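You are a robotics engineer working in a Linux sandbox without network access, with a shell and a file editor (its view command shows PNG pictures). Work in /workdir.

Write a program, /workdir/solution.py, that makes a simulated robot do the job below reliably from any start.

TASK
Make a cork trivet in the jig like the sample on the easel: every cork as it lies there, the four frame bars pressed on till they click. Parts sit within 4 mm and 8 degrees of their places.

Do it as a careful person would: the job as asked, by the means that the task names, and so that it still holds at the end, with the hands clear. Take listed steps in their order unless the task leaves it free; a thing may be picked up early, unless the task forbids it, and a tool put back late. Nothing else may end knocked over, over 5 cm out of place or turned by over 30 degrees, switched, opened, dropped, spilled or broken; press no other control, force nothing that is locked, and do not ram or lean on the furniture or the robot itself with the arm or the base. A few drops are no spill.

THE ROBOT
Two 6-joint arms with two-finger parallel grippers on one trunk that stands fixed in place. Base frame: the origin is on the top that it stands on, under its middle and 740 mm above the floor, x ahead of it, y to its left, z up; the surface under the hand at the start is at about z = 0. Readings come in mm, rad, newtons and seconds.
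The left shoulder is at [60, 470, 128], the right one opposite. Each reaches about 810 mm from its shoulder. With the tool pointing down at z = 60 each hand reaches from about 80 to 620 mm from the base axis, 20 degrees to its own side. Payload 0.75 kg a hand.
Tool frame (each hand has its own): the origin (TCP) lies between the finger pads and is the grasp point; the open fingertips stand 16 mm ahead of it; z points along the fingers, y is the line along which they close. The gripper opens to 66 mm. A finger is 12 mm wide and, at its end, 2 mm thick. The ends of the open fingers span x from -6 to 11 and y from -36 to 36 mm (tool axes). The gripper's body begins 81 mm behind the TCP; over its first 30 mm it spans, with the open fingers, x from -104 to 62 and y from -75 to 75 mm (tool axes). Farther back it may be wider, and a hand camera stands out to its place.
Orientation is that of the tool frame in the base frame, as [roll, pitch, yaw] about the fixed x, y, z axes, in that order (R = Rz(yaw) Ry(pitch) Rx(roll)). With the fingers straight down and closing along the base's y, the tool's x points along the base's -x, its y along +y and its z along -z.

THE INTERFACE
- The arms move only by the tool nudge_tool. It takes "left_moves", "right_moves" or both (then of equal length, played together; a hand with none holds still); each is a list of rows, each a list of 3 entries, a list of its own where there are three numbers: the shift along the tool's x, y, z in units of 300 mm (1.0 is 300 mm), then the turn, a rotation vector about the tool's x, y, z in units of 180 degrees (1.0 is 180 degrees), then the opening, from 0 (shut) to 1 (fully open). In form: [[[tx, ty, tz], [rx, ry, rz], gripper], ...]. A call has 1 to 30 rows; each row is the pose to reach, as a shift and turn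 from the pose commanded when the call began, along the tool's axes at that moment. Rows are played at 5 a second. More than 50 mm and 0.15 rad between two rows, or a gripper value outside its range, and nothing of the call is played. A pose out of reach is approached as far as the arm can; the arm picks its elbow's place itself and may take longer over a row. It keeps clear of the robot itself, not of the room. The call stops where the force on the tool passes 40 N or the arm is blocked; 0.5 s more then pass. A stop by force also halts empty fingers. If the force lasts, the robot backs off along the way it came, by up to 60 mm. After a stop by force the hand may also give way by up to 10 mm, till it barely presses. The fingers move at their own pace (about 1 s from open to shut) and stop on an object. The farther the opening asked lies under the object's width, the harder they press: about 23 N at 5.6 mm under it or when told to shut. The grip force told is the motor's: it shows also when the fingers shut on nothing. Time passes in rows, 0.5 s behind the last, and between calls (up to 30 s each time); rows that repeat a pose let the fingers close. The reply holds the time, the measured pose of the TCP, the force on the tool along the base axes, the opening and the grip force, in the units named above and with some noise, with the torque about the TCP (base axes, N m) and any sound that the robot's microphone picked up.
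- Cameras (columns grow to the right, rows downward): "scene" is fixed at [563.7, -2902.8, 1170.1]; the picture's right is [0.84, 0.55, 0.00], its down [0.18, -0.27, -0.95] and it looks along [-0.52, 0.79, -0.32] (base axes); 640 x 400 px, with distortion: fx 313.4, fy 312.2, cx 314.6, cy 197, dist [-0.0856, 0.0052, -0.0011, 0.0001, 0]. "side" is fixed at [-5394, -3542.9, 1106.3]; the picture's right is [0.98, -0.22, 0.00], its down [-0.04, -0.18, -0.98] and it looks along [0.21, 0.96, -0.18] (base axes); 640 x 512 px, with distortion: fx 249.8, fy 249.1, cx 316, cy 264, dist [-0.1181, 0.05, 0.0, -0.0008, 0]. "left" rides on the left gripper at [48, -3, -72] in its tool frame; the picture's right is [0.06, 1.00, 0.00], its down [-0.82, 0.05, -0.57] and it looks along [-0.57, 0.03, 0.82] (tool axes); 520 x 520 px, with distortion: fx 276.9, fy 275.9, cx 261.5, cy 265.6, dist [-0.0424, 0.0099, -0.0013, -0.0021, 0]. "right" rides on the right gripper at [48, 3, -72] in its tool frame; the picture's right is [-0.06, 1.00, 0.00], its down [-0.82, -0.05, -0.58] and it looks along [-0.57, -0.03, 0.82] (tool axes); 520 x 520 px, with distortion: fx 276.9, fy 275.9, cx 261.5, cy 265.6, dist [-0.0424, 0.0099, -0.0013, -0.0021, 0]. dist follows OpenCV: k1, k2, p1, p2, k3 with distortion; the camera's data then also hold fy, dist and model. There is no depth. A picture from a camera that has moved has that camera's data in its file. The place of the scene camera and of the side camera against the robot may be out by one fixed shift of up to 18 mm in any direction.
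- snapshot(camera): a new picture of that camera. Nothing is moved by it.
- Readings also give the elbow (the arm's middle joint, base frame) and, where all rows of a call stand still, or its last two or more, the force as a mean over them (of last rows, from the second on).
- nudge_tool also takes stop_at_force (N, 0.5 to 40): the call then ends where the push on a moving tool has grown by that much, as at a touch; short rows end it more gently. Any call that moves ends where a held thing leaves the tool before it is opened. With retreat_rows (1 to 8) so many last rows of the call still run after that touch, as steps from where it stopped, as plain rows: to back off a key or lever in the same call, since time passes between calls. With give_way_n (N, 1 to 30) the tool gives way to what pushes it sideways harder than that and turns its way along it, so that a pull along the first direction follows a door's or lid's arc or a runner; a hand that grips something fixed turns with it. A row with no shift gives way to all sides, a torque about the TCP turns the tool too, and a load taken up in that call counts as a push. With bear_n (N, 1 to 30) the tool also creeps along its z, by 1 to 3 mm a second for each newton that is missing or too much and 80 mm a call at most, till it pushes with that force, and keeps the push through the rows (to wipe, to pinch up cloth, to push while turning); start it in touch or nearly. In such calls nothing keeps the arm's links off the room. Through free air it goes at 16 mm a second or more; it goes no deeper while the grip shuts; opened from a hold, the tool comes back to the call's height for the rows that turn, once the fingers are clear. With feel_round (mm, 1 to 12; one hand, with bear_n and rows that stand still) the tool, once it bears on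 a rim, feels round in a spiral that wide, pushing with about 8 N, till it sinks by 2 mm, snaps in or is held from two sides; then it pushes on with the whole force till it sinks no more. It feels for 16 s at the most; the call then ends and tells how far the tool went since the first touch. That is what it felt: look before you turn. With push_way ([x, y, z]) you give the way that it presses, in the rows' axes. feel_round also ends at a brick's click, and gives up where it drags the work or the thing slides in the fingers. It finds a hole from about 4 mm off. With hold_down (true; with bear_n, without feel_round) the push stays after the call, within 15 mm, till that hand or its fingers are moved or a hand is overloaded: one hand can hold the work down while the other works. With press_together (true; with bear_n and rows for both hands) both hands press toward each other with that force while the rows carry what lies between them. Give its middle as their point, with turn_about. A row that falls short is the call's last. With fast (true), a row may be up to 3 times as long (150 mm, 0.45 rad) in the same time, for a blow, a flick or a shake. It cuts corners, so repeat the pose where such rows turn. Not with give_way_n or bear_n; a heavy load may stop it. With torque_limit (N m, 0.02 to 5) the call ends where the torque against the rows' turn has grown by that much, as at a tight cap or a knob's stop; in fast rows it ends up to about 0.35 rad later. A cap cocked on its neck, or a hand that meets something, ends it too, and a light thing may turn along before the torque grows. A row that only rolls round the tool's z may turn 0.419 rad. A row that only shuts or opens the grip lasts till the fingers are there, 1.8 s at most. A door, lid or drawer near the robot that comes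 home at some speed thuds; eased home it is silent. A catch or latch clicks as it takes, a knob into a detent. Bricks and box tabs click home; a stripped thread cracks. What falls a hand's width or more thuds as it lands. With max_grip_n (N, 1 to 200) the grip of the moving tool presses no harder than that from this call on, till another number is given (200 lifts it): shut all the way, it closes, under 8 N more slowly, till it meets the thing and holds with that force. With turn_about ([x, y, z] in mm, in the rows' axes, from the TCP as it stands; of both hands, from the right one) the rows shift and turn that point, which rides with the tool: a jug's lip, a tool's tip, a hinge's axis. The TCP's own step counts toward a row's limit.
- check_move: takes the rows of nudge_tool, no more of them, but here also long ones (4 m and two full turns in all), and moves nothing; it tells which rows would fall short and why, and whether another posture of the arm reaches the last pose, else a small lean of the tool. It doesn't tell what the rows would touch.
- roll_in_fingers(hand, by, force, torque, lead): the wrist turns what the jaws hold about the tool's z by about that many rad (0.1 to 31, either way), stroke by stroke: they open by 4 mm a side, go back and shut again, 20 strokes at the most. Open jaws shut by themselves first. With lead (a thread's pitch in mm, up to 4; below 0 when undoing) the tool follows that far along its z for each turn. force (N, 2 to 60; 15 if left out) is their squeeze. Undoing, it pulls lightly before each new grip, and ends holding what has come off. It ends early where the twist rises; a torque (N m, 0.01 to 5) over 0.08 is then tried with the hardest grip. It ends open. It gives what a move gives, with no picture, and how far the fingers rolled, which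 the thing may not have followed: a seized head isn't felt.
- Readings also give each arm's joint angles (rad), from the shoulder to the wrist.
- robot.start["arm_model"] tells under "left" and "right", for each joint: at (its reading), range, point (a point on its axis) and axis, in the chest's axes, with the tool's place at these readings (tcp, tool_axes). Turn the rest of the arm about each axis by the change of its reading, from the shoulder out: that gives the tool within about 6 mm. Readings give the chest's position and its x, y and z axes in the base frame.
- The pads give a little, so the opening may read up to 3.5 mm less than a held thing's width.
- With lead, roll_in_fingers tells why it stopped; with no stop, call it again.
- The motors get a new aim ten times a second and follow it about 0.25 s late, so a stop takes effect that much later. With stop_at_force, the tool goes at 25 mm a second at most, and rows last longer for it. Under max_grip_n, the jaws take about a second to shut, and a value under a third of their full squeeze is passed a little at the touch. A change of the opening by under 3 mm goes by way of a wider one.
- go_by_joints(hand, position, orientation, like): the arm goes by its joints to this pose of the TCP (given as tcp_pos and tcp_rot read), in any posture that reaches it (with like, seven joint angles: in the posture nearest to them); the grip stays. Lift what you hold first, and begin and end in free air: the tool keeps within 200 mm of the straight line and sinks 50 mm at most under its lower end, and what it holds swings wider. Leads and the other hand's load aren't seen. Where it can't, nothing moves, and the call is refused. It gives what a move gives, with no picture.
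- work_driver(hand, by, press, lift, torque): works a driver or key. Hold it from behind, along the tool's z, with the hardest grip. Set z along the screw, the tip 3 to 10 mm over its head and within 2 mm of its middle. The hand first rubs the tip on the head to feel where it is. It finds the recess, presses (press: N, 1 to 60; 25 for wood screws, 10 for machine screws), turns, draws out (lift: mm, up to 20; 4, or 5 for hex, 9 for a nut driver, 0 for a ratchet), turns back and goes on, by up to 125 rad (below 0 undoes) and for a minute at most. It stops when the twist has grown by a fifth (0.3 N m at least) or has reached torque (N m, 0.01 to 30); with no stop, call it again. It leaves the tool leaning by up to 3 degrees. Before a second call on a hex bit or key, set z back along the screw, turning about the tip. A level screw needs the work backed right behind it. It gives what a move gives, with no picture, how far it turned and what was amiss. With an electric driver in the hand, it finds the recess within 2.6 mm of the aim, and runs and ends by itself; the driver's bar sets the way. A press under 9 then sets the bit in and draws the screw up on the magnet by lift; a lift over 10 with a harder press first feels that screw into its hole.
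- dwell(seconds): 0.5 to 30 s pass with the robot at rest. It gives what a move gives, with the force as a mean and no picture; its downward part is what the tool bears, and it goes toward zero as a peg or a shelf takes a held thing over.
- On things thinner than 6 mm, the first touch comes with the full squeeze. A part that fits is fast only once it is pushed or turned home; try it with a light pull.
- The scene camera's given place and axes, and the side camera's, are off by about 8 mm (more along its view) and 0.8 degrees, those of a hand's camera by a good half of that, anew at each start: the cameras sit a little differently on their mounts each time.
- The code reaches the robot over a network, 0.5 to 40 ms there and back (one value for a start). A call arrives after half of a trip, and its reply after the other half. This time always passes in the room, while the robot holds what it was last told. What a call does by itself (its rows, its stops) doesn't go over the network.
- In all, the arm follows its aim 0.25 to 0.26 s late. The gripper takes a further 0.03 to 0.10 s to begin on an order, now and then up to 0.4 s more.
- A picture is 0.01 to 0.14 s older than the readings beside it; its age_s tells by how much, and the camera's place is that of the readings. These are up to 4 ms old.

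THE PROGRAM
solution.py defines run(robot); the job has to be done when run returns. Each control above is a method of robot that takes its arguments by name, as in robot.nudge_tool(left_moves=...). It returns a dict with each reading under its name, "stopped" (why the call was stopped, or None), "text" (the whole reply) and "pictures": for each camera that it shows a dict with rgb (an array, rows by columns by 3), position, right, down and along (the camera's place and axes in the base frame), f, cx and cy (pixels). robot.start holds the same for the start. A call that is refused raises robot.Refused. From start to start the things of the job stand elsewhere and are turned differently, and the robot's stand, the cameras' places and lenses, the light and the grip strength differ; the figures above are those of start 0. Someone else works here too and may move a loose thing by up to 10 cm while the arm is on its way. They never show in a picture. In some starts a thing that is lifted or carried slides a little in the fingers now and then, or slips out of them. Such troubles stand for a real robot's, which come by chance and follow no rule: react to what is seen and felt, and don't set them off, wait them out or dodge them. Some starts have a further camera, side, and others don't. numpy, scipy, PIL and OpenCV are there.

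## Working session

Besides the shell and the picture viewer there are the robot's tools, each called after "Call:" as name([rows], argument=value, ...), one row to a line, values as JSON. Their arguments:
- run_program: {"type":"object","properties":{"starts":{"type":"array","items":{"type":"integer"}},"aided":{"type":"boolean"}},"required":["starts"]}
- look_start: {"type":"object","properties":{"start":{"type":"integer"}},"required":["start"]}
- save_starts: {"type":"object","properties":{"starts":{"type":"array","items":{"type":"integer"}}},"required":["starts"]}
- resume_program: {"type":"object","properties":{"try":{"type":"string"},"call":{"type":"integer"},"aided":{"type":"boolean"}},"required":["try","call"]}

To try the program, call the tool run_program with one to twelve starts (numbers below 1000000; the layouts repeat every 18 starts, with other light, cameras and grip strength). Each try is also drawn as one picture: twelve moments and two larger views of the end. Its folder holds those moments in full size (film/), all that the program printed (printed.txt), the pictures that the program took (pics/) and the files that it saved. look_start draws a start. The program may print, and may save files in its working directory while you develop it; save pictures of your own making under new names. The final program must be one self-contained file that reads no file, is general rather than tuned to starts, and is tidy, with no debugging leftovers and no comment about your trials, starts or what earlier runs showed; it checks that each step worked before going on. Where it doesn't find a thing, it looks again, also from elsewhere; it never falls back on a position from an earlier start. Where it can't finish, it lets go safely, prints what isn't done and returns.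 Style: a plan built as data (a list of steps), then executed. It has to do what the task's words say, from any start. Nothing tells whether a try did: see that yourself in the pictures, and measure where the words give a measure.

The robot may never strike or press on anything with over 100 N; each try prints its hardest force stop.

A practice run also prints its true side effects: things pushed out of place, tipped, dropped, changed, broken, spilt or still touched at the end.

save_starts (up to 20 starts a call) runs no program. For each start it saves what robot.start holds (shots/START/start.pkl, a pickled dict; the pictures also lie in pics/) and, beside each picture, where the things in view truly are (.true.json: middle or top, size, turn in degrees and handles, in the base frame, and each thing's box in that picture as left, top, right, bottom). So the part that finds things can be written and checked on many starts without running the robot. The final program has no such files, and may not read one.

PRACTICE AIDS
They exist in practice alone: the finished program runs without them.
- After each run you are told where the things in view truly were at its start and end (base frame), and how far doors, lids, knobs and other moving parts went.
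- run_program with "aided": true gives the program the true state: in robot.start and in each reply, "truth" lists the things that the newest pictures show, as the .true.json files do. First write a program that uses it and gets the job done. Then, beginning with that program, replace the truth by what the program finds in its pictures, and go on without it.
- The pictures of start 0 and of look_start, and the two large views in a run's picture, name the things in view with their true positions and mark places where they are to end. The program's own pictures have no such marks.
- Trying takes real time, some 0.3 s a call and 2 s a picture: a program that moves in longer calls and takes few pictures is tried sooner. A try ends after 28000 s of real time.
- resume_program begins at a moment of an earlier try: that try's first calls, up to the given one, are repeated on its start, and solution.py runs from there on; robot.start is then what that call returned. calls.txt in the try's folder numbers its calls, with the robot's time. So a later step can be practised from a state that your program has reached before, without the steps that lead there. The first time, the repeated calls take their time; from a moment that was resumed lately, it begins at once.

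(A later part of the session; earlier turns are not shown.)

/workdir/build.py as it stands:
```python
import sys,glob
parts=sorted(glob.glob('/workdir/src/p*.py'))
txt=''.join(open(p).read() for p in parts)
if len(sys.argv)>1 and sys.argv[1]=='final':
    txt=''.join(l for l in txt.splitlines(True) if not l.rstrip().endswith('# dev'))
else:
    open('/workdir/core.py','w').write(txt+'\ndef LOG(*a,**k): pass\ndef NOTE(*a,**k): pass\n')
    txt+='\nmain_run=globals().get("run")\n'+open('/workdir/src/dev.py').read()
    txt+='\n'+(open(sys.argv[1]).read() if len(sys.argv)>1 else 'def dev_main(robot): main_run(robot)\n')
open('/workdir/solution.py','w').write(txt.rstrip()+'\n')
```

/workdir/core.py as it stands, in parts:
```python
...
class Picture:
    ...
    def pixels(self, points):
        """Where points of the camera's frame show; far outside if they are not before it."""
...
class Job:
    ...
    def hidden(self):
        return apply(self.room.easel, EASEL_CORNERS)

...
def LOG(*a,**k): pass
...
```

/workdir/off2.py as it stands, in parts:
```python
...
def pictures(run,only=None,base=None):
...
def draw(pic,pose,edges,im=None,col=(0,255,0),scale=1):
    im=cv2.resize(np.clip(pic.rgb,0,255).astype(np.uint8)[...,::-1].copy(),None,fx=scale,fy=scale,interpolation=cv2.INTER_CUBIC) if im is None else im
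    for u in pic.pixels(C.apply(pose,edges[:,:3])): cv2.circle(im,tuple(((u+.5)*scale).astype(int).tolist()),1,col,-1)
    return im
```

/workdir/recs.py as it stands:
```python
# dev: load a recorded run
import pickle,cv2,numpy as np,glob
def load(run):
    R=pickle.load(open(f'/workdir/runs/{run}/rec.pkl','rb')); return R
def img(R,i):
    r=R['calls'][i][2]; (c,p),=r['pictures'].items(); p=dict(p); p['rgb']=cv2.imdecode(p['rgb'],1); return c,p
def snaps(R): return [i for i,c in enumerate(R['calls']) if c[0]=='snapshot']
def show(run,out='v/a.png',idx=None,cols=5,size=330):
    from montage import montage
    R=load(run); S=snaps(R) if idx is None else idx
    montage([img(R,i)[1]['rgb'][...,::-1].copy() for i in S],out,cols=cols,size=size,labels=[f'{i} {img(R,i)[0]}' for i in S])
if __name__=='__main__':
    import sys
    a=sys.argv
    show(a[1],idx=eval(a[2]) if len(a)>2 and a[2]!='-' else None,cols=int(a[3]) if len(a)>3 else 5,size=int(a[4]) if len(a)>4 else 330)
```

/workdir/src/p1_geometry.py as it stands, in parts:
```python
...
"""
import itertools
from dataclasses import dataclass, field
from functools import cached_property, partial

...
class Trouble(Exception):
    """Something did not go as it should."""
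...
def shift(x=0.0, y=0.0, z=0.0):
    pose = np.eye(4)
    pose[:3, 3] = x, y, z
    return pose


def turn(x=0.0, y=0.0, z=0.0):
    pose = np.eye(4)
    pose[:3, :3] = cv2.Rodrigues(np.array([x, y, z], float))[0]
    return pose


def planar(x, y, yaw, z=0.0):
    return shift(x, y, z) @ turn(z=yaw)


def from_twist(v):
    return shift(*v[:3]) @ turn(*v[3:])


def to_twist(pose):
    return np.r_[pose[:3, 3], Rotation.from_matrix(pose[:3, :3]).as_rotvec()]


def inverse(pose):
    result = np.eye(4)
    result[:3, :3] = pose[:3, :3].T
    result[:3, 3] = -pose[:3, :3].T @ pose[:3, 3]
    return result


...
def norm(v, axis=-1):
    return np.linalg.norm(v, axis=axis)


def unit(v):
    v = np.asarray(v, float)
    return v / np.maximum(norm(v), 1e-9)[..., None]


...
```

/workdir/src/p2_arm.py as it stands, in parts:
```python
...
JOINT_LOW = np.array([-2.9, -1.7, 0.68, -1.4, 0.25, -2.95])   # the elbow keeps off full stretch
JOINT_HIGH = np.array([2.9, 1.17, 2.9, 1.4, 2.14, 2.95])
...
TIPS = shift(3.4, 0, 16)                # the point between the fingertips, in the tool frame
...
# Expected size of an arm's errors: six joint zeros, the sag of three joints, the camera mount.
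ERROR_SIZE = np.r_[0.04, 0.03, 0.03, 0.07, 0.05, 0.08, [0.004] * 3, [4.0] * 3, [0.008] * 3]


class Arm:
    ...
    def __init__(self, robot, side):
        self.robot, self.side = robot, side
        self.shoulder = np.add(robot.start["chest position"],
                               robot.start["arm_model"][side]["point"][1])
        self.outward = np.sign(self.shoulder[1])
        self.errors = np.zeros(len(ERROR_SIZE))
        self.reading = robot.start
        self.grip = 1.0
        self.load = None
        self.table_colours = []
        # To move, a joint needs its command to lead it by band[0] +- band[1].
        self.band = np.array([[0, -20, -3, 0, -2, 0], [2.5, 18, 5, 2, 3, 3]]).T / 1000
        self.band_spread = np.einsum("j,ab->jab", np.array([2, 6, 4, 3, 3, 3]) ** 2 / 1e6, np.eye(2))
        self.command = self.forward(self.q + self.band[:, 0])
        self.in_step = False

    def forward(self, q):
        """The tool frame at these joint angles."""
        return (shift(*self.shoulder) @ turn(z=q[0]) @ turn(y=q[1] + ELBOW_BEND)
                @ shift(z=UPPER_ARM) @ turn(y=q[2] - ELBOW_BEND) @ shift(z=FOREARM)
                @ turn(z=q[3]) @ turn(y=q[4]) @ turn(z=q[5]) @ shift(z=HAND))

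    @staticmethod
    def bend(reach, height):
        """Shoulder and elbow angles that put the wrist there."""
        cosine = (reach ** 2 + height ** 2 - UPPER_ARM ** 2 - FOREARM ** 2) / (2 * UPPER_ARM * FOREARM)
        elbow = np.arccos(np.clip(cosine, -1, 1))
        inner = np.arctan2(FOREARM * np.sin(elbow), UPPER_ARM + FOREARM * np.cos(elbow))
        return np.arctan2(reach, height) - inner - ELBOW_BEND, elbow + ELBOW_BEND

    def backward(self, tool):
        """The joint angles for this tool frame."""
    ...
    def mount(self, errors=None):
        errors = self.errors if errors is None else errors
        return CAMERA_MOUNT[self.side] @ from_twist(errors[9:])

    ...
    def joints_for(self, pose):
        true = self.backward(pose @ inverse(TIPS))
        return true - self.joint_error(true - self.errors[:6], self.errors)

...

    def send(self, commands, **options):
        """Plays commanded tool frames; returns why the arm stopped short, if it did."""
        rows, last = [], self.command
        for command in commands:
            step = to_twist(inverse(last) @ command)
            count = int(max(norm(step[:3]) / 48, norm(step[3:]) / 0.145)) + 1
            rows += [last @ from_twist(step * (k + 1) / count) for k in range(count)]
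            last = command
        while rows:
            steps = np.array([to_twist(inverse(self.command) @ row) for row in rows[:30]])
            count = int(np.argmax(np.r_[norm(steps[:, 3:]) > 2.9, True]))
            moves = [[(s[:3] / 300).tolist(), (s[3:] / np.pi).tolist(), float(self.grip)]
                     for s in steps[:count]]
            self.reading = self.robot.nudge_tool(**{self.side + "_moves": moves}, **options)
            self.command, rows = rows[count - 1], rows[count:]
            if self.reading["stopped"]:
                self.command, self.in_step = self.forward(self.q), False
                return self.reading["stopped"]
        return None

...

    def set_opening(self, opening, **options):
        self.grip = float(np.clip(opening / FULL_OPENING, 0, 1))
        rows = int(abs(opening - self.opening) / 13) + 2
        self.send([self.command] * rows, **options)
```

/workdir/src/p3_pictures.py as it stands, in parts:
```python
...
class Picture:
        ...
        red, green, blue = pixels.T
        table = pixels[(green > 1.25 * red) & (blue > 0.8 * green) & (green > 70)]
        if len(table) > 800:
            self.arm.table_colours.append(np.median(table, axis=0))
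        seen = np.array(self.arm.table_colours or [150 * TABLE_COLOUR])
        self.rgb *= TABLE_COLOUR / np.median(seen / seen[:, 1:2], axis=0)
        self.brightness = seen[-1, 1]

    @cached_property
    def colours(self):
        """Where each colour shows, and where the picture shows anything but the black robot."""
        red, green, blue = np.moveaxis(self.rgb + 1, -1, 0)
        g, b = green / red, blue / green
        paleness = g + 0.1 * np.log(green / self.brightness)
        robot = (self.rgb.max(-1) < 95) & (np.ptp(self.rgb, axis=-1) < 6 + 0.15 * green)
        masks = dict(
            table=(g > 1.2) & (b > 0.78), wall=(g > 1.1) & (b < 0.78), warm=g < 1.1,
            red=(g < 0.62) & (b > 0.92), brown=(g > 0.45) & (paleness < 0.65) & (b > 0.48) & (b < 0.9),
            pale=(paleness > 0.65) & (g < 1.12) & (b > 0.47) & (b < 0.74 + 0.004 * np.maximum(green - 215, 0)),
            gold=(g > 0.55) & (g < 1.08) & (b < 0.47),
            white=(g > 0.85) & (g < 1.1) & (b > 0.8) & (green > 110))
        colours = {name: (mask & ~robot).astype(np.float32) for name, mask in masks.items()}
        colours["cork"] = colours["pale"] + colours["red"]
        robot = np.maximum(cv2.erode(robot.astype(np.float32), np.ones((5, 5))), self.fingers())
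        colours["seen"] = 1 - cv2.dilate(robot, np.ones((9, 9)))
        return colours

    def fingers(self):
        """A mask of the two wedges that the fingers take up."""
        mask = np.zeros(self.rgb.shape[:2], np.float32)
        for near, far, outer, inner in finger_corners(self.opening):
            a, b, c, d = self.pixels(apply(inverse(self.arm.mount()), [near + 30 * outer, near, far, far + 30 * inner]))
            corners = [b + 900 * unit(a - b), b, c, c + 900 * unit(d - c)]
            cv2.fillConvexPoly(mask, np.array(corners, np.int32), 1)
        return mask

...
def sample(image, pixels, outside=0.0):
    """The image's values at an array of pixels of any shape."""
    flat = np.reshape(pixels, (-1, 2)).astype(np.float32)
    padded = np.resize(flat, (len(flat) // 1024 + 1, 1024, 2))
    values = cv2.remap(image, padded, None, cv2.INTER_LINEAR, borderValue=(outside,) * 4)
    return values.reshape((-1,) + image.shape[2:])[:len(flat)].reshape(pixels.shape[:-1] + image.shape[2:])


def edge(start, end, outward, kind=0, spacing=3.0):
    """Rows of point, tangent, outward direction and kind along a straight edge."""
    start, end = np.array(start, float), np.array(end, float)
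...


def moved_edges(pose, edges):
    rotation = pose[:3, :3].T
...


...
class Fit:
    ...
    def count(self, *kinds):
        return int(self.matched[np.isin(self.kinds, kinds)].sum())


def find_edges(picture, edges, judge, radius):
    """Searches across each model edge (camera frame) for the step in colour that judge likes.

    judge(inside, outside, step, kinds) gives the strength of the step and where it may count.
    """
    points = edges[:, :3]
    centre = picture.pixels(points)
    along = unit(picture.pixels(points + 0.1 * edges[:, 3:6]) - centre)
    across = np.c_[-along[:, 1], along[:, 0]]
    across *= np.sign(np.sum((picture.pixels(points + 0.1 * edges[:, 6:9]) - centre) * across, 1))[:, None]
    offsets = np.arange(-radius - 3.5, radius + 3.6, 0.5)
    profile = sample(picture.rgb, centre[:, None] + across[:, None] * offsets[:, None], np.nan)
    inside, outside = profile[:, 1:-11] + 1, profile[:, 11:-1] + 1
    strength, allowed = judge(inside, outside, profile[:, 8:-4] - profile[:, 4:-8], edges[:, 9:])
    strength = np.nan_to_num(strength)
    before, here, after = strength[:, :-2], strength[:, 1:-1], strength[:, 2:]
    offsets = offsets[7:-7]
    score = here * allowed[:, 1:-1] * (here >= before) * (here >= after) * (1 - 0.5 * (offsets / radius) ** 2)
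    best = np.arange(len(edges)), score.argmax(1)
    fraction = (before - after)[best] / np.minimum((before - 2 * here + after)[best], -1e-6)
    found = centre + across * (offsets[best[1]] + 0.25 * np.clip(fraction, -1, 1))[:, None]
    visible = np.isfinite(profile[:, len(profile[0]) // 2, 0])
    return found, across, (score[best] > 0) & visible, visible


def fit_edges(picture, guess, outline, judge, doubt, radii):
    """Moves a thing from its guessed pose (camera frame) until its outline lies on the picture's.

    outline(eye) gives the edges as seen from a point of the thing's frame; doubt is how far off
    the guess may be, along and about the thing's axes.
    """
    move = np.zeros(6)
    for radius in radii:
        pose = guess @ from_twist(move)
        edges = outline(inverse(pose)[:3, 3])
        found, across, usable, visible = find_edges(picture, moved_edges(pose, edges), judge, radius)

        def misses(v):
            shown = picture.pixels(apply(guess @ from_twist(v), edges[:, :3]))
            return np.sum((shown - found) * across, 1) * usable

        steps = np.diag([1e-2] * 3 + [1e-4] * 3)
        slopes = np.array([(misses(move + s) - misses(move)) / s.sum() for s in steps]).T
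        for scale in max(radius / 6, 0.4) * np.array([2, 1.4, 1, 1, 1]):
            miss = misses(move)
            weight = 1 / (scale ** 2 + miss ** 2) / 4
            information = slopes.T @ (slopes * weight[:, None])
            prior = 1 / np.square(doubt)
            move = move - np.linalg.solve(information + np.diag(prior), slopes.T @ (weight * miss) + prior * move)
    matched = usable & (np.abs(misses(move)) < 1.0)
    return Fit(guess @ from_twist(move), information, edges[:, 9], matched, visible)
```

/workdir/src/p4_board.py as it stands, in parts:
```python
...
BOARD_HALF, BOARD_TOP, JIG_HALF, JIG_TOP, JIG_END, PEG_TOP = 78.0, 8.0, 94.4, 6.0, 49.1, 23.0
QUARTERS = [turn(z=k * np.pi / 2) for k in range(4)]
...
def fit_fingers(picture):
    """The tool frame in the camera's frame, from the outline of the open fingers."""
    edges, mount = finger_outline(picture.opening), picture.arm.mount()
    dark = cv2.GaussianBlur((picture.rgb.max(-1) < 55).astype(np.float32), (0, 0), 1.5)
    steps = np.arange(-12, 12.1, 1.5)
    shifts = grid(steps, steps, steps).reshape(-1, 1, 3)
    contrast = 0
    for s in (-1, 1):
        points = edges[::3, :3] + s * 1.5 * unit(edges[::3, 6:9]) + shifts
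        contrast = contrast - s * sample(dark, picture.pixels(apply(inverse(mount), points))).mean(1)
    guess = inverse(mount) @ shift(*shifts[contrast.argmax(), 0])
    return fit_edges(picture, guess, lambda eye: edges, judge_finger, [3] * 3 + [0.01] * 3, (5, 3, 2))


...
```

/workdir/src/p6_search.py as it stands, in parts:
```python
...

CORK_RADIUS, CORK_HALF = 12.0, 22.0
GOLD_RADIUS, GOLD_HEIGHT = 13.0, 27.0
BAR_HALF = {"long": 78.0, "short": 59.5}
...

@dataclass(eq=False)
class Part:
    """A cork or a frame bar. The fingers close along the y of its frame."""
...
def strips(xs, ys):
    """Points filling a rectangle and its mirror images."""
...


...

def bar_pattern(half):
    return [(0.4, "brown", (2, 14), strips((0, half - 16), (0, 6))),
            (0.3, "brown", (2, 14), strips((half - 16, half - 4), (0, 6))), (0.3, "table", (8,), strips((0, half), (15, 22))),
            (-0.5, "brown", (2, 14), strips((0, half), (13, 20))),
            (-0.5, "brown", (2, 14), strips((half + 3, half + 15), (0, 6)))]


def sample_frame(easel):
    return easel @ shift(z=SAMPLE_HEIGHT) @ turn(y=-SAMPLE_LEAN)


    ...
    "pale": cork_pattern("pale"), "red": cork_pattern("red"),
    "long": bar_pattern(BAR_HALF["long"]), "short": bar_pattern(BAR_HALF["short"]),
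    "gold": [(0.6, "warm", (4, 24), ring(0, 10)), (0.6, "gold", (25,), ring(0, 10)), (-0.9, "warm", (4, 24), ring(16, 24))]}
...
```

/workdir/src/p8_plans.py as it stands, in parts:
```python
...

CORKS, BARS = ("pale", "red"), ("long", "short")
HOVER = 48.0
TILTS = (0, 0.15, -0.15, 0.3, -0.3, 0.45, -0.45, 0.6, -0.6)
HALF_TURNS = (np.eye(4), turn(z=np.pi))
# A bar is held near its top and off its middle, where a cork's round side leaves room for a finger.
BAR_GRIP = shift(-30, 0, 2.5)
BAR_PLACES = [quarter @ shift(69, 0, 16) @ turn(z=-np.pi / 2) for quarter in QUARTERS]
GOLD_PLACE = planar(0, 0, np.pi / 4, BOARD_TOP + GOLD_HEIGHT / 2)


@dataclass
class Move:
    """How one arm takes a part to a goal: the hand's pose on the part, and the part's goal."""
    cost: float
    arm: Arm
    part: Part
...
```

View /workdir/v/a.png

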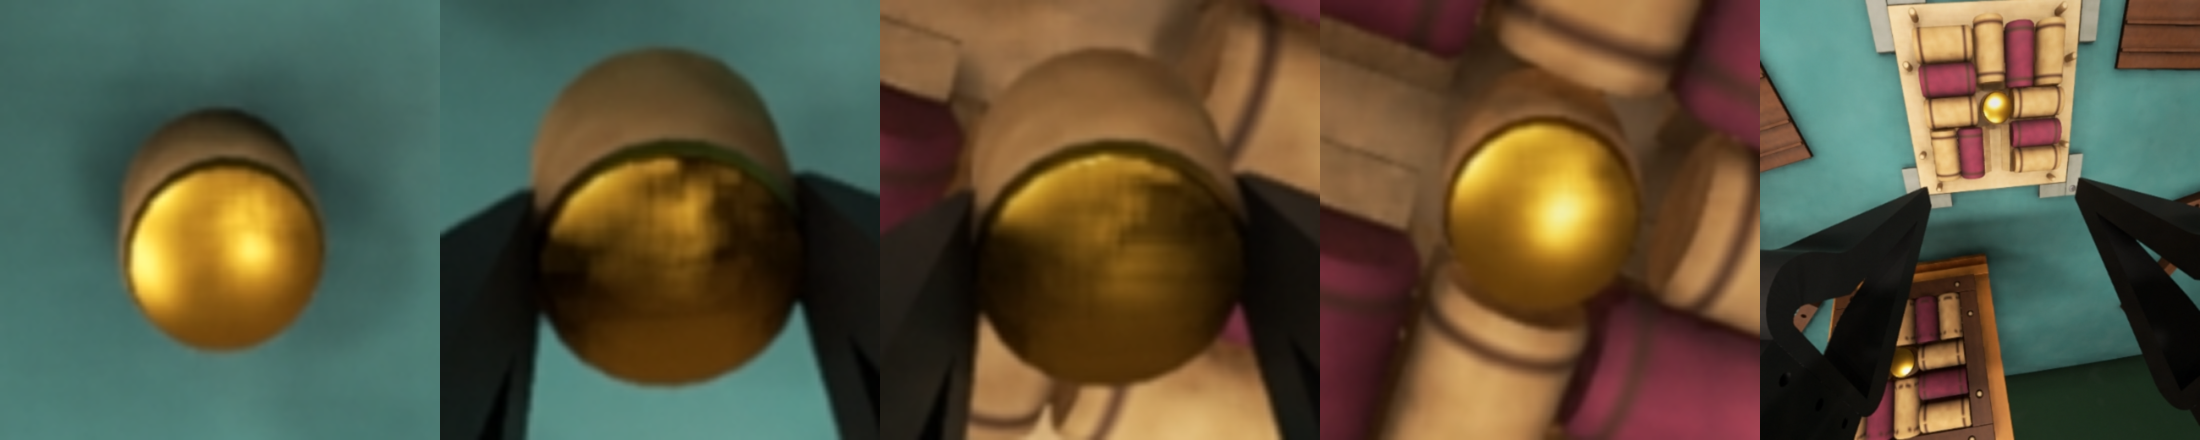

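```bash
cd /workdir; cp -r src src_old; python3 - <<'E'
import re
def sub(path,old,new,count=1):
    s=open(path).read(); assert old in s,(path,old[:60]); open(path,'w').write(s.replace(old,new,count))
p='src/p2_arm.py'
s=open(p).read()
a=s.index('    def send(self'); b=s.index('    @staticmethod\n    def spread')
s=s[:a]+'''    def send(self, commands):
        """Plays commanded tool frames; it is trouble if the arm stops or falls short."""
        rows, last = [], self.command
        for command in commands:
            step = to_twist(inverse(last) @ command)
            count = int(max(norm(step[:3]) / 48, norm(step[3:]) / 0.145)) + 1
            rows += [last @ from_twist(step * (k + 1) / count) for k in range(count)]
            last = command
        while rows:
            steps = np.array([to_twist(inverse(self.command) @ row) for row in rows[:30]])
            count = int(np.argmax(np.r_[norm(steps[:, 3:]) > 2.9, True]))
            moves = [[(s[:3] / 300).tolist(), (s[3:] / np.pi).tolist(), float(self.grip)]
                     for s in steps[:count]]
            self.reading = self.robot.nudge_tool(**{self.side + "_moves": moves})
            self.command, rows = rows[count - 1], rows[count:]
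            self.clicks += any(sound in str(self.reading.get("heard")) for sound in ("snap", "click"))
            faults = [why for name, why in self.reading.items() if name == "stopped" or "out of reach" in name]
            if any(faults):
                self.command, self.in_step = self.forward(self.q), False
                raise Trouble(f"the {self.side} arm fell short: {next(filter(None, faults))}")

    def get_in_step(self):
        """Sets the robot's commanded pose to a known one. Only for free air."""
        if not self.in_step:
            angles = Rotation.from_matrix(self.command[:3, :3]).as_euler("xyz")
            with suppress(self.robot.Refused):
                self.reading = self.robot.go_by_joints(
                    hand=self.side, position=self.command[:3, 3].tolist(),
                    orientation=angles.tolist(), like=self.reading[self.side + "_joint angles"])
                self.in_step = not self.reading["stopped"]

    def lead(self, q, way):
        """How far each joint's command must lead it against weight and friction."""
        band = self.band.copy()
        band[1] += SHOULDER_BAND_SLOPE * (self.spread(q)[1] - 400)
        return band[:, 0] + way * band[:, 1]

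    def follow(self, path, learn=True):
        """Moves through joint angles, each joint led by as much as it needs."""
        start = self.q
        commands, behind, way = [], start, np.zeros(6)
        for q in path:
            moving = np.abs(q - behind) > 0.0008
            way, behind = np.where(moving, np.sign(q - behind), way), np.where(moving, q, behind)
            commands.append(self.forward(q + self.lead(q, way)))
        self.send(commands)
        if learn:
            self.learn_friction(way, norm(path[-1] - start), len(path))

    def learn_friction(self, way, travel, rows):
        """A Kalman update of each joint's band from the lead at which it came to rest."""
        surprise = self.backward(self.command) - self.q - self.lead(self.q, way)
        drift = np.array([0.7, 1.5, 1.5, 1.5, 1.5, 1.5]) ** 2 / 1e6 * (0.05 + min(4 * travel, 2.0))
        noise = np.array([1.6, 3.5, 4, 2.5, 4, 3]) ** 2 / 1e6 * (1 + (10 * travel / rows) ** 2)
        for j in range(6):
            spread = self.band_spread[j] + np.diag([drift[j], drift[j] / 8])
            if way[j]:
                h = np.array([1.0, way[j]])
                gain = spread @ h / (h @ spread @ h + noise[j])
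                self.band[j] += gain * np.clip(surprise[j], -0.012, 0.012)
                spread -= np.outer(gain, h @ spread)
            self.band_spread[j] = spread
        self.band[:, 1] = np.clip(self.band[:, 1], 0.0005, [0.006, 0.03, 0.012, 0.006, 0.008, 0.008])

    def line(self, goal, step):
        """Joint angles along the straight way from here to a pose."""
        here = self.pose
        move = to_twist(inverse(here) @ goal)
        count = int(max(norm(move[:3]) / step, norm(move[3:]) / 0.08)) + 1
        return [np.clip(self.joints_for(here @ from_twist(move * (k + 1) / count)), JOINT_LOW - 0.08, JOINT_HIGH + 0.03)
                for k in range(count)]

    def slide(self, goal, step=8.0, learn=True):
        self.follow(self.line(goal, step), learn)

    def settle(self, goal, tolerance, step=8.0):
        """Slides to a pose and nudges the hand until it rests this near to it; tells how near it got."""
        for attempt in range(7):
            path = self.line(goal, 3.0 if attempt else step)
            self.follow(path + path[-1:])
            miss = norm((self.pose - goal)[:3, 3] * [1, 1, 0.4])
            LOG("    settle", attempt, (self.pose - goal)[:3, 3])  # dev
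            if miss < tolerance * (1 + 0.1 * attempt) or (attempt and miss > 6):
                break
        return miss

'''+s[b:]
s=s.replace('''    def set_opening(self, opening, **options):''','''    def set_opening(self, opening):''').replace("self.send([self.command] * rows, **options)","self.send([self.command] * rows)")
s=s.replace("[[0, -20, -3, 0, -2, 0], [2.5, 18, 5, 2, 3, 3]]","[[0, -19, -7, 0, 0, 0], [2.4, 17, 7.5, 1.5, 3.5, 3.5]]")
s=s.replace("np.array([2, 6, 4, 3, 3, 3]) ** 2","np.array([1, 4, 3, 2, 2, 2]) ** 2")
s=s.replace("        self.load = None\n","        self.load = None                # the part held, with its pose in the fingertips' frame\n        self.clicks = 0\n")
s=s.replace("self.command = self.forward(self.q + self.band[:, 0])","self.command = self.forward(self.q + self.lead(self.q, 0))")
s=s.replace("[4.0] * 3, [0.008] * 3]\n","[4.0] * 3, [0.008] * 3]\nSHOULDER_BAND_SLOPE = np.array([-57e-6, 30e-6])     # sag and friction grow with each mm of reach\n")
open(p,'w').write(s)
sub('src/p1_geometry.py','import itertools\n','import itertools\nfrom contextlib import suppress\n')

p='src/p3_pictures.py'
sub(p,'''        return int(self.matched[np.isin(self.kinds, kinds)].sum())
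''','''        return int(self.matched[np.isin(self.kinds, kinds)].sum())

    def share(self, *kinds):
        """How much of these edges was found, of what is in view (a third of them at the least)."""
        chosen = np.isin(self.kinds, kinds)
        return self.count(*kinds) / max(self.visible[chosen].sum(), chosen.sum() / 3)
''')
sub(p,'''def find_edges(picture, edges, judge, radius):''','''def find_edges(picture, edges, judge, radius, clear):''')
sub(p,'''    judge(inside, outside, step, kinds) gives the strength of the step and where it may count.
''','''    judge(inside, outside, step, kinds) gives the strength of the step and where it may count;
    clear is a mask of where the thing is not hidden.
''')
sub(p,'''    visible = np.isfinite(profile[:, len(profile[0]) // 2, 0])
''','''    visible = sample(clear, centre) > 0.5
''')
sub(p,'''def fit_edges(picture, guess, outline, judge, doubt, radii):''','''def fit_edges(picture, guess, outline, judge, doubt, radii, clear=None):''')
sub(p,'''    move = np.zeros(6)
    for radius in radii:''','''    move, clear = np.zeros(6), 1 - picture.fingers if clear is None else clear
    for radius in radii:''')
sub(p,'''moved_edges(pose, edges), judge, radius)''','''moved_edges(pose, edges), judge, radius, clear)''')
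sub(p,'''    def fingers(self):''','''    @cached_property
    def fingers(self):''')
sub(p,'''self.fingers())''','''self.fingers)''')
sub('src/p4_board.py','''judge_finger, [3] * 3 + [0.01] * 3, (5, 3, 2))''','''judge_finger, [3] * 3 + [0.01] * 3, (5, 3, 2), np.ones_like(dark))''')
E
cat > src/p7_closeups.py <<'E'
# ---------------------------------------------------------------------------- measuring parts

def arc(centre, first, second, radius, span, outward, kind, count):
    """Edge rows along a circle's arc about its first axis; a number for outward means along the radius."""
    angles = np.linspace(-span, span, count)[:, None]
    radial = np.cos(angles) * first + np.sin(angles) * second
    tangent = np.cos(angles) * second - np.sin(angles) * first
    outward = outward * radial if np.isscalar(outward) else np.tile(outward, (count, 1))
    return np.c_[centre + radius * radial, tangent, outward, np.full(count, kind)]


def cork_outline(eye):
    """A lying cork's sides (kinds 0 and 1), the rims of its ends (2 and 3) and its two dark rings (4 and 5)."""
    flat = eye * [1, 0, 1]
    towards, cosine = unit(flat), min(CORK_RADIUS / norm(flat), 0.9)
    sideways = np.cross([0, 1, 0], towards)
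    edges = []
    for k, s in enumerate((-1, 1)):
        normal, along = cosine * towards + s * np.sqrt(1 - cosine ** 2) * sideways, np.array([0, s, 0])
        edges += [edge(CORK_RADIUS * normal - 20 * along, CORK_RADIUS * normal + 20 * along, normal, k, 1.5),
                  arc(CORK_HALF * along, towards, sideways, CORK_RADIUS - 0.5, 1.0, along, 2 + k, 10),
                  arc((CORK_RING - 1) * along, towards, sideways, CORK_RADIUS, 0.9, along, 4 + k, 12),
                  arc((CORK_RING + 1) * along, towards, sideways, CORK_RADIUS, 0.9, -along, 4 + k, 12)]
    return np.vstack(edges)


def gold_outline(eye):
    """The near (kind 0) and the far rim (1) of the gold cap."""
    towards = unit(eye * [1, 1, 0])
    sideways = np.cross([0, 0, 1], towards)
    return np.vstack([arc([0, 0, 8.0], towards, sideways, GOLD_RADIUS, 1.4, 1, 0, 24),
                      arc([0, 0, 10.5], -towards, sideways, GOLD_RADIUS, 1.4, 1, 1, 24)])


def bar_outline(kind, eye):
    """A bar's silhouette along its sides (kinds 0 and 1) and across its ends (2 and 3), and its holes (4 and 5)."""
    x, y, z = HALF_SIZE[kind]
    edges = []
    for k, s in enumerate((-1, 1)):
        side, end = (-z if s * eye[1] > y else z), (-z if s * eye[0] > x else z)
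        edges += [edge((2 - x, s * y, side), (x - 2, s * y, side), (0, s, 0), k, 2.5),
                  edge((s * x, 1.5 - y, end), (s * x, y - 1.5, end), (s, 0, 0), 2 + k, 1.2),
                  arc([s * PEG_PLACE[kind], 0, z], np.eye(3)[0], np.eye(3)[1], HOLE_RADIUS, 2.9, -1, 4 + k, 14)]
    return np.vstack(edges)


def contrast(inside, outside, step):
    """The strength of a step: its change of hue, and a little of its change of brightness."""
    change = step / (inside + outside + 20)
    brightness = change.mean(-1)
    return norm(change - brightness[..., None]) + 0.3 * np.abs(brightness)


def judge_pale(inside, outside, step, kinds):
    red, green, blue = np.moveaxis(inside, -1, 0)
    strength = np.where(kinds < 4, contrast(inside, outside, step), -0.3 * step[..., 0] / (red + outside[..., 0]))
    return strength, (green > 0.6 * red) & (green < 1.12 * red) & (blue < 0.97 * green) & (strength > 0.012)


def judge_red(inside, outside, step, kinds):
    change = step / (inside + outside + 20)
    strength = change[..., 1] - (change[..., 0] + change[..., 2]) / 2
    return strength, (inside[..., 2] > 0.9 * inside[..., 1]) & (inside[..., 1] < 0.75 * inside[..., 0]) & (strength > 0.02)


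def judge_gold(inside, outside, step, kinds):
    change = step / (inside + outside + 20)
    strength = change[..., 2] - change[..., :2].mean(-1)
    return strength, (inside[..., 2] < 0.55 * inside[..., 1]) & (strength > 0.02)


def judge_bar(inside, outside, step, kinds):
    red, green, blue = np.moveaxis(inside, -1, 0)
    strength = contrast(inside, outside, step)
    return strength, (green > 0.42 * red) & (green < 0.85 * red) & (blue < 1.02 * green) & (strength > 0.03)


OUTLINES = dict(pale=cork_outline, red=cork_outline, gold=gold_outline,
                long=partial(bar_outline, "long"), short=partial(bar_outline, "short"))
JUDGES = dict(pale=judge_pale, red=judge_red, gold=judge_gold, long=judge_bar, short=judge_bar)


def sureness(kind, fit):
    """The least share found of the groups of edges that together tell this kind of part."""
    groups = [(0,), (1,)] if kind == "gold" else [(4,), (5,)] if kind in CORKS else [(0, 1), (2, 3), (4, 5)]
    return min(fit.share(*group) for group in groups)


def measure(picture, kind, guesses, doubt, without=()):
    """A part's pose in the camera's frame, near one of the guessed ones; None if it is not there."""
    def outline(eye):
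        edges = OUTLINES[kind](eye)
        return edges[~np.isin(edges[:, 9], without)]

    fits = []
    for guess in guesses:
        fits.append(fit_edges(picture, guess, outline, JUDGES[kind], doubt, (7, 4, 2)))
        if fits[-1].share(*range(6)) > 0.75 and sureness(kind, fits[-1]) > 0.6:
            break
    best = max(fits, key=lambda fit: fit.matched.sum() * (sureness(kind, fit) > SURE_ENOUGH))
    LOG("  measure", kind, len(fits), np.array([best.share(k) for k in np.unique(best.kinds)]), to_twist(inverse(guesses[0]) @ best.pose))  # dev
    return best.pose if sureness(kind, best) > SURE_ENOUGH else None


def measure_lying(picture, part):
    """The exact pose of a part that was seen lying about here, or None."""
    cork = part.kind in CORKS
    doubt = [3, 3, 3 if cork else 0.7, 1e-3, 1e-3, 1e-3 if part.kind == "gold" else 0.1]
    nearby = [shift()] + [shift(z=-6)] * cork + [shift(*way) for way in ((4, 0), (-4, 0), (0, 4), (0, -4))]
    pose = measure(picture, part.kind, [inverse(picture.pose) @ part.pose @ offset for offset in nearby], doubt)
    return None if pose is None else picture.pose @ pose


def measure_held(picture, load):
    """The pose of the held part in the fingertips' frame, or None if it is not seen there."""
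    tips = inverse(picture.arm.mount()) @ TIPS
    slid = [shift(x, 0, z) @ load.pose for x, z in ((0, 0), (4, 0), (-4, 0), (0, 4), (9, 0), (-9, 0))]
    if load.kind in BARS:
        slid += [turn(y=pitch) @ pose for pose in slid[:3] for pitch in (0.12, -0.12, 0.25, -0.25)]
    doubt = [3, 0.7, 2, 0.02, 0.08, 0.02] if load.kind in BARS else [3, 0.7, 1.5, 1e-3, 1e-3, 1e-3]
    pose = measure(picture, load.kind, [tips @ pose for pose in slid], doubt, (2, 3) * (load.kind in CORKS))
    return None if pose is None else inverse(tips) @ pose


def measure_seated(picture, kind, place):
    """The pose of a part that should be at this place on the board, or None if it is not about there."""
    if kind in CORKS:
        doubt, ways, without = [0.5, 3, 0.7, 1e-3, 1e-3, 0.03], [(0, y) for y in (0, 4, -4)], range(4)
    else:
        doubt, ways, without = [1.5, 1.5, 1.5, 1e-3, 0.02 if kind in BARS else 1e-3, 0.01], [(0, 0)], ()
    pose = measure(picture, kind, [inverse(picture.pose) @ place @ shift(*way) for way in ways], doubt, without)
    return None if pose is None else picture.pose @ pose


E
python3 - <<'E'
p='/workdir/src/p6_search.py'; s=open(p).read()
a=s.index('CORK_RADIUS, CORK_HALF'); b=s.index('@dataclass(eq=False)')
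s=s[:a]+'''CORKS, BARS = ("pale", "red"), ("long", "short")
CORK_RADIUS, CORK_HALF, CORK_RING = 12.0, 22.0, 17.0
GOLD_RADIUS, HOLE_RADIUS = 13.0, 3.6
PEG_PLACE = {"long": 58.0, "short": 36.0}
HALF_SIZE = {"pale": (12, 22, 12), "red": (12, 22, 12), "gold": (13, 13, 13.5), "long": (78, 9, 8), "short": (59.5, 9, 8)}
REST_HEIGHT = {"pale": 18.0, "red": 18.0, "gold": 13.5, "long": 8.0, "short": 8.0}
SURE_ENOUGH = 0.4
# The corks' places on the board, quarter by quarter from the outer to the inner groove.
# A cork's axis is the y of its frame, and here it points out to the frame bar; so does a bar's y.
GROOVES = [quarter @ shift(across, 37, 20) for quarter in QUARTERS for across in (47.6, 22.8, -1.9)]
BAR_PLACES = [quarter @ shift(69, 0, 16) @ turn(z=-np.pi / 2) for quarter in QUARTERS]
GOLD_PLACE = planar(0, 0, np.pi / 4, 21.5)


'''+s[b:]
a=s.index('def bar_pattern'); b=s.index('def sample_frame')
s=s[:a]+'''def bar_pattern(half):
    return [(0.3, "brown", (2, 14), strips((0, half - 4), (0, 6))), (0.1, "warm", (2, 14), strips((0, half - 16), (0, 6))),
            (0.3, "warm", (2, 14), strips((half - 16, half - 4), (0, 6))), (0.3, "table", (8,), strips((0, half), (15, 22))),
            (-0.9, "warm", (2, 14), strips((0, half), (13, 20))), (-0.5, "cork", (14,), strips((0, half - 4), (0, 6))),
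            (-0.5, "warm", (2, 14), strips((half + 3, half + 15), (0, 6)))]


'''+s[b:]
s=s.replace('bar_pattern(BAR_HALF["long"])','bar_pattern(HALF_SIZE["long"][0])').replace('bar_pattern(BAR_HALF["short"])','bar_pattern(HALF_SIZE["short"][0])')
open(p,'w').write(s)
p='/workdir/src/p8_plans.py'; s=open(p).read()
s=s.replace('CORKS, BARS = ("pale", "red"), ("long", "short")\n','')
s=s.replace('BAR_PLACES = [quarter @ shift(69, 0, 16) @ turn(z=-np.pi / 2) for quarter in QUARTERS]\nGOLD_PLACE = planar(0, 0, np.pi / 4, BOARD_TOP + GOLD_HEIGHT / 2)\n','')
open(p,'w').write(s)
E
python3 build.py; cat > q6.py <<'E'
from off2 import *
import sys
last=[None]
def L(*a): last[0]=a
C.LOG=L
for run in ('014_start8','017_start8'):
  R,arms,P=pictures(run,None,'014_start8')
  for tag in sys.argv[1:]:
    for i,p in P.items():
        n=p.notes.get(tag)
        if not n: continue
        if tag=='lying': r=C.measure_lying(p,C.Part(n['kind'],n['guess']))
        elif tag in('held','over','low','down'): r=C.measure_held(p,C.Part(n['kind'],n['guess']))
        else: r=C.measure_seated(p,n['kind'],n['guess'])
        print(tag,i,r is not None,*last[0][1:])
E
python3 q6.py lying over placed
```

```text
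lying 46 True red 1 [0.92 0.92 0.9  0.9  1.   0.71] [ 1.48 -1.19 -1.64  0.   -0.   -0.03]
lying 68 True red 1 [0.92 0.92 0.9  1.   0.92 0.75] [ 0.45  2.05 -1.34  0.   -0.   -0.03]
lying 91 True red 2 [0.92 0.92 0.9  0.9  0.92 0.83] [ 1.07  1.95 -2.41  0.   -0.   -0.03]
lying 116 True red 1 [0.92 0.92 0.9  0.9  0.96 0.79] [ 0.52  1.38 -1.65  0.   -0.   -0.03]
lying 138 True pale 1 [0.27 0.96 1.   1.   1.   1.  ] [-0.74 -0.46 -0.81  0.   -0.   -0.04]
lying 158 True pale 1 [1.   0.08 0.9  0.9  0.96 0.92] [ 0.05 -0.45 -1.74 -0.    0.   -0.04]
lying 176 True pale 6 [0.96 0.04 0.9  0.9  0.96 0.88] [-0.29 -0.66 -1.38  0.   -0.   -0.03]
lying 195 True pale 1 [1.   0.08 0.9  1.   0.96 0.88] [-0.45 -0.22 -1.24  0.   -0.   -0.03]
lying 219 True pale 1 [0.35 0.85 1.   1.   0.96 0.96] [-0.65 -0.75 -0.68 -0.    0.   -0.02]
lying 241 True pale 3 [1.   0.96 1.   0.8  1.   1.  ] [ 1.44 -0.29 -1.86  0.   -0.   -0.03]
lying 262 True pale 1 [1.   0.96 0.6  1.   1.   1.  ] [ 0.17  0.05 -1.82 -0.    0.   -0.04]
lying 286 True pale 1 [1.  1.  1.  0.4 1.  1. ] [-0.88 -0.36 -1.76  0.   -0.   -0.03]
lying 321 False gold 5 [1. 0.] [ 0.46  0.81 -0.21 -0.   -0.    0.  ]
over 53 True red 1 [0.77 0.92 0.62 0.7 ] [ 2.77 -0.18 -0.58  0.    0.   -0.  ]
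over 76 True red 6 [0.88 0.81 0.54 0.88] [ 1.39 -0.18 -1.87  0.    0.    0.  ]
over 101 True red 1 [0.88 0.92 0.67 0.68] [ 2.54 -0.27  0.52  0.    0.   -0.  ]
over 123 True red 6 [0.88 0.58 0.67 0.83] [ 2.39 -0.08 -0.6   0.    0.    0.  ]
over 146 True pale 3 [0.88 1.   0.62 0.91] [ 1.11 -0.03 -0.93  0.   -0.   -0.  ]
over 165 True pale 3 [1.   1.   0.62 0.73] [ 0.34 -0.17  1.71  0.   -0.   -0.  ]
over 183 True pale 4 [0.96 1.   0.67 0.68] [ 0.24 -0.15  0.3  -0.   -0.    0.  ]
over 204 True pale 1 [0.92 1.   0.88 0.73] [-0.2  -0.24  1.14  0.   -0.   -0.  ]
over 227 True pale 6 [0.96 0.96 0.5  0.64] [-0.3  -0.22  0.35  0.   -0.   -0.  ]
over 249 True pale 1 [0.92 1.   0.71 0.68] [ 0.33 -0.04 -0.63 -0.   -0.    0.  ]
over 273 True pale 4 [0.96 1.   0.86 0.79] [-0.74  0.16 -0.14  0.   -0.    0.  ]
over 303 False pale 6 [0.23 0.42 0.08 0.08] [-1.74  0.09 -0.57 -0.    0.   -0.  ]
over 329 True gold 3 [0.95 1.  ] [ 1.15  3.62 -4.07 -0.    0.    0.  ]
placed 66 True red 3 [0.54 0.92] [-0.11 -0.77 -0.37 -0.    0.   -0.  ]
placed 89 True red 3 [0.67 0.79] [-0.07 -0.03 -0.23  0.    0.    0.  ]
placed 114 True red 3 [0.54 0.54] [ 0.06 -1.63 -0.2  -0.    0.   -0.  ]
placed 135 True red 3 [0.54 0.67] [ 0.01 -1.39 -0.22 -0.   -0.    0.  ]
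placed 156 True pale 1 [0.92 0.96] [ 0.05  1.67 -0.69 -0.    0.   -0.  ]
placed 174 True pale 1 [0.96 0.96] [ 0.02 -0.57 -0.9  -0.    0.    0.  ]
placed 193 True pale 1 [1. 1.] [ 0.14 -1.19 -1.14 -0.    0.   -0.01]
placed 217 True pale 1 [0.96 1.  ] [-0.02  0.14 -1.07  0.   -0.   -0.01]
placed 239 True pale 1 [0.92 0.96] [ 0.02  0.89 -1.02 -0.    0.   -0.  ]
placed 260 True pale 1 [0.96 0.92] [-0.15 -0.92 -0.91 -0.    0.   -0.  ]
placed 284 True pale 1 [0.92 0.83] [-0.17 -0.75 -1.11  0.   -0.   -0.  ]
placed 318 False pale 3 [0.08 0.04] [ 0.01  0.03 -0.03  0.   -0.   -0.  ]
placed 337 True gold 1 [1.   0.46] [ 0.8   0.77 -0.38 -0.   -0.    0.  ]
lying 40 True short 1 [1. 1. 1. 1. 1. 1.] [-1.05  0.17 -0.63 -0.   -0.   -0.05]
lying 51 True short 1 [1.   1.   1.   1.   0.86 1.  ] [-1.51 -0.17 -0.66  0.   -0.   -0.01]
lying 93 False long 5 [0.05 0.02 0.   0.17 0.   0.  ] [-0.36 -0.88  0.07  0.   -0.    0.03]
lying 143 False long 5 [0.05 0.03 0.17 0.   0.07 0.  ] [ 0.73  1.17  0.01 -0.    0.    0.01]
over 61 True short 1 [0.93 1.   1.   1.   1.   1.  ] [-0.12  0.02  0.17  0.    0.    0.  ]
over 111 False long 18 [0.29 0.31 0.   0.   0.   0.14] [ 0.32 -0.02 -0.35  0.   -0.02 -0.  ]
over 154 False long 18 [0.4  0.06 0.   0.09 0.07 0.14] [-1.21  0.98 -0.03 -0.01 -0.04 -0.02]
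placed 71 True short 1 [0.93 1.   1.   1.   0.86 1.  ] [ 1.2  -1.03  1.08  0.   -0.01  0.  ]
placed 123 False long 1 [0.48 0.72 0.   0.75 0.29 0.14] [ 0.53 -1.23  0.31  0.    0.01 -0.  ]
placed 174 False long 1 [0.62 0.22 0.17 0.   0.64 0.21] [ 1.01  0.15 -2.75 -0.   -0.01 -0.  ]
```

```bash
cd /workdir; sed -i 's/12.0, 22.0, 17.0/12.0, 22.0, 16.8/' src/p6_search.py; python3 build.py; cat > q7.py <<'E'
from off2 import *
R,arms,P=pictures('014_start8',[158,138,176,321,329,337,76,227])
ims=[]
def crop(p,pose,kind,sc=5,h=48):
    im=draw(p,pose,C.OUTLINES[kind](C.inverse(pose)[:3,3]),scale=sc); c=(p.pixels(pose[:3,3])*sc).astype(int)
    h=h*sc; return cv2.resize(im[c[1]-h:c[1]+h,c[0]-h:c[0]+h],(480,480))
for i in (158,138,176):
    p=P[i]; n=p.notes['lying']; ims.append(crop(p,C.inverse(p.pose)@C.measure_lying(p,C.Part(n['kind'],n['guess'])),n['kind'],h=60))
p=P[321]; ims.append(crop(p,p.notes['lying']['fit'],'gold'))
p=P[329]; tips=C.inverse(p.arm.mount())@C.TIPS; ims.append(crop(p,tips@p.notes['over']['guess'],'gold'))
p=P[337]; ims.append(crop(p,C.inverse(p.pose)@p.notes['placed']['guess'],'gold'))
for i in (76,227):
    p=P[i]; n=p.notes['over']; tips=C.inverse(p.arm.mount())@C.TIPS; ims.append(crop(p,tips@C.measure_held(p,C.Part(n['kind'],n['guess'])),n['kind'],h=80))
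cv2.imwrite('v/a.png',np.vstack([np.hstack(ims[:4]),np.hstack(ims[4:])]))
E
python3 q7.py
```

```text
(no output)
```

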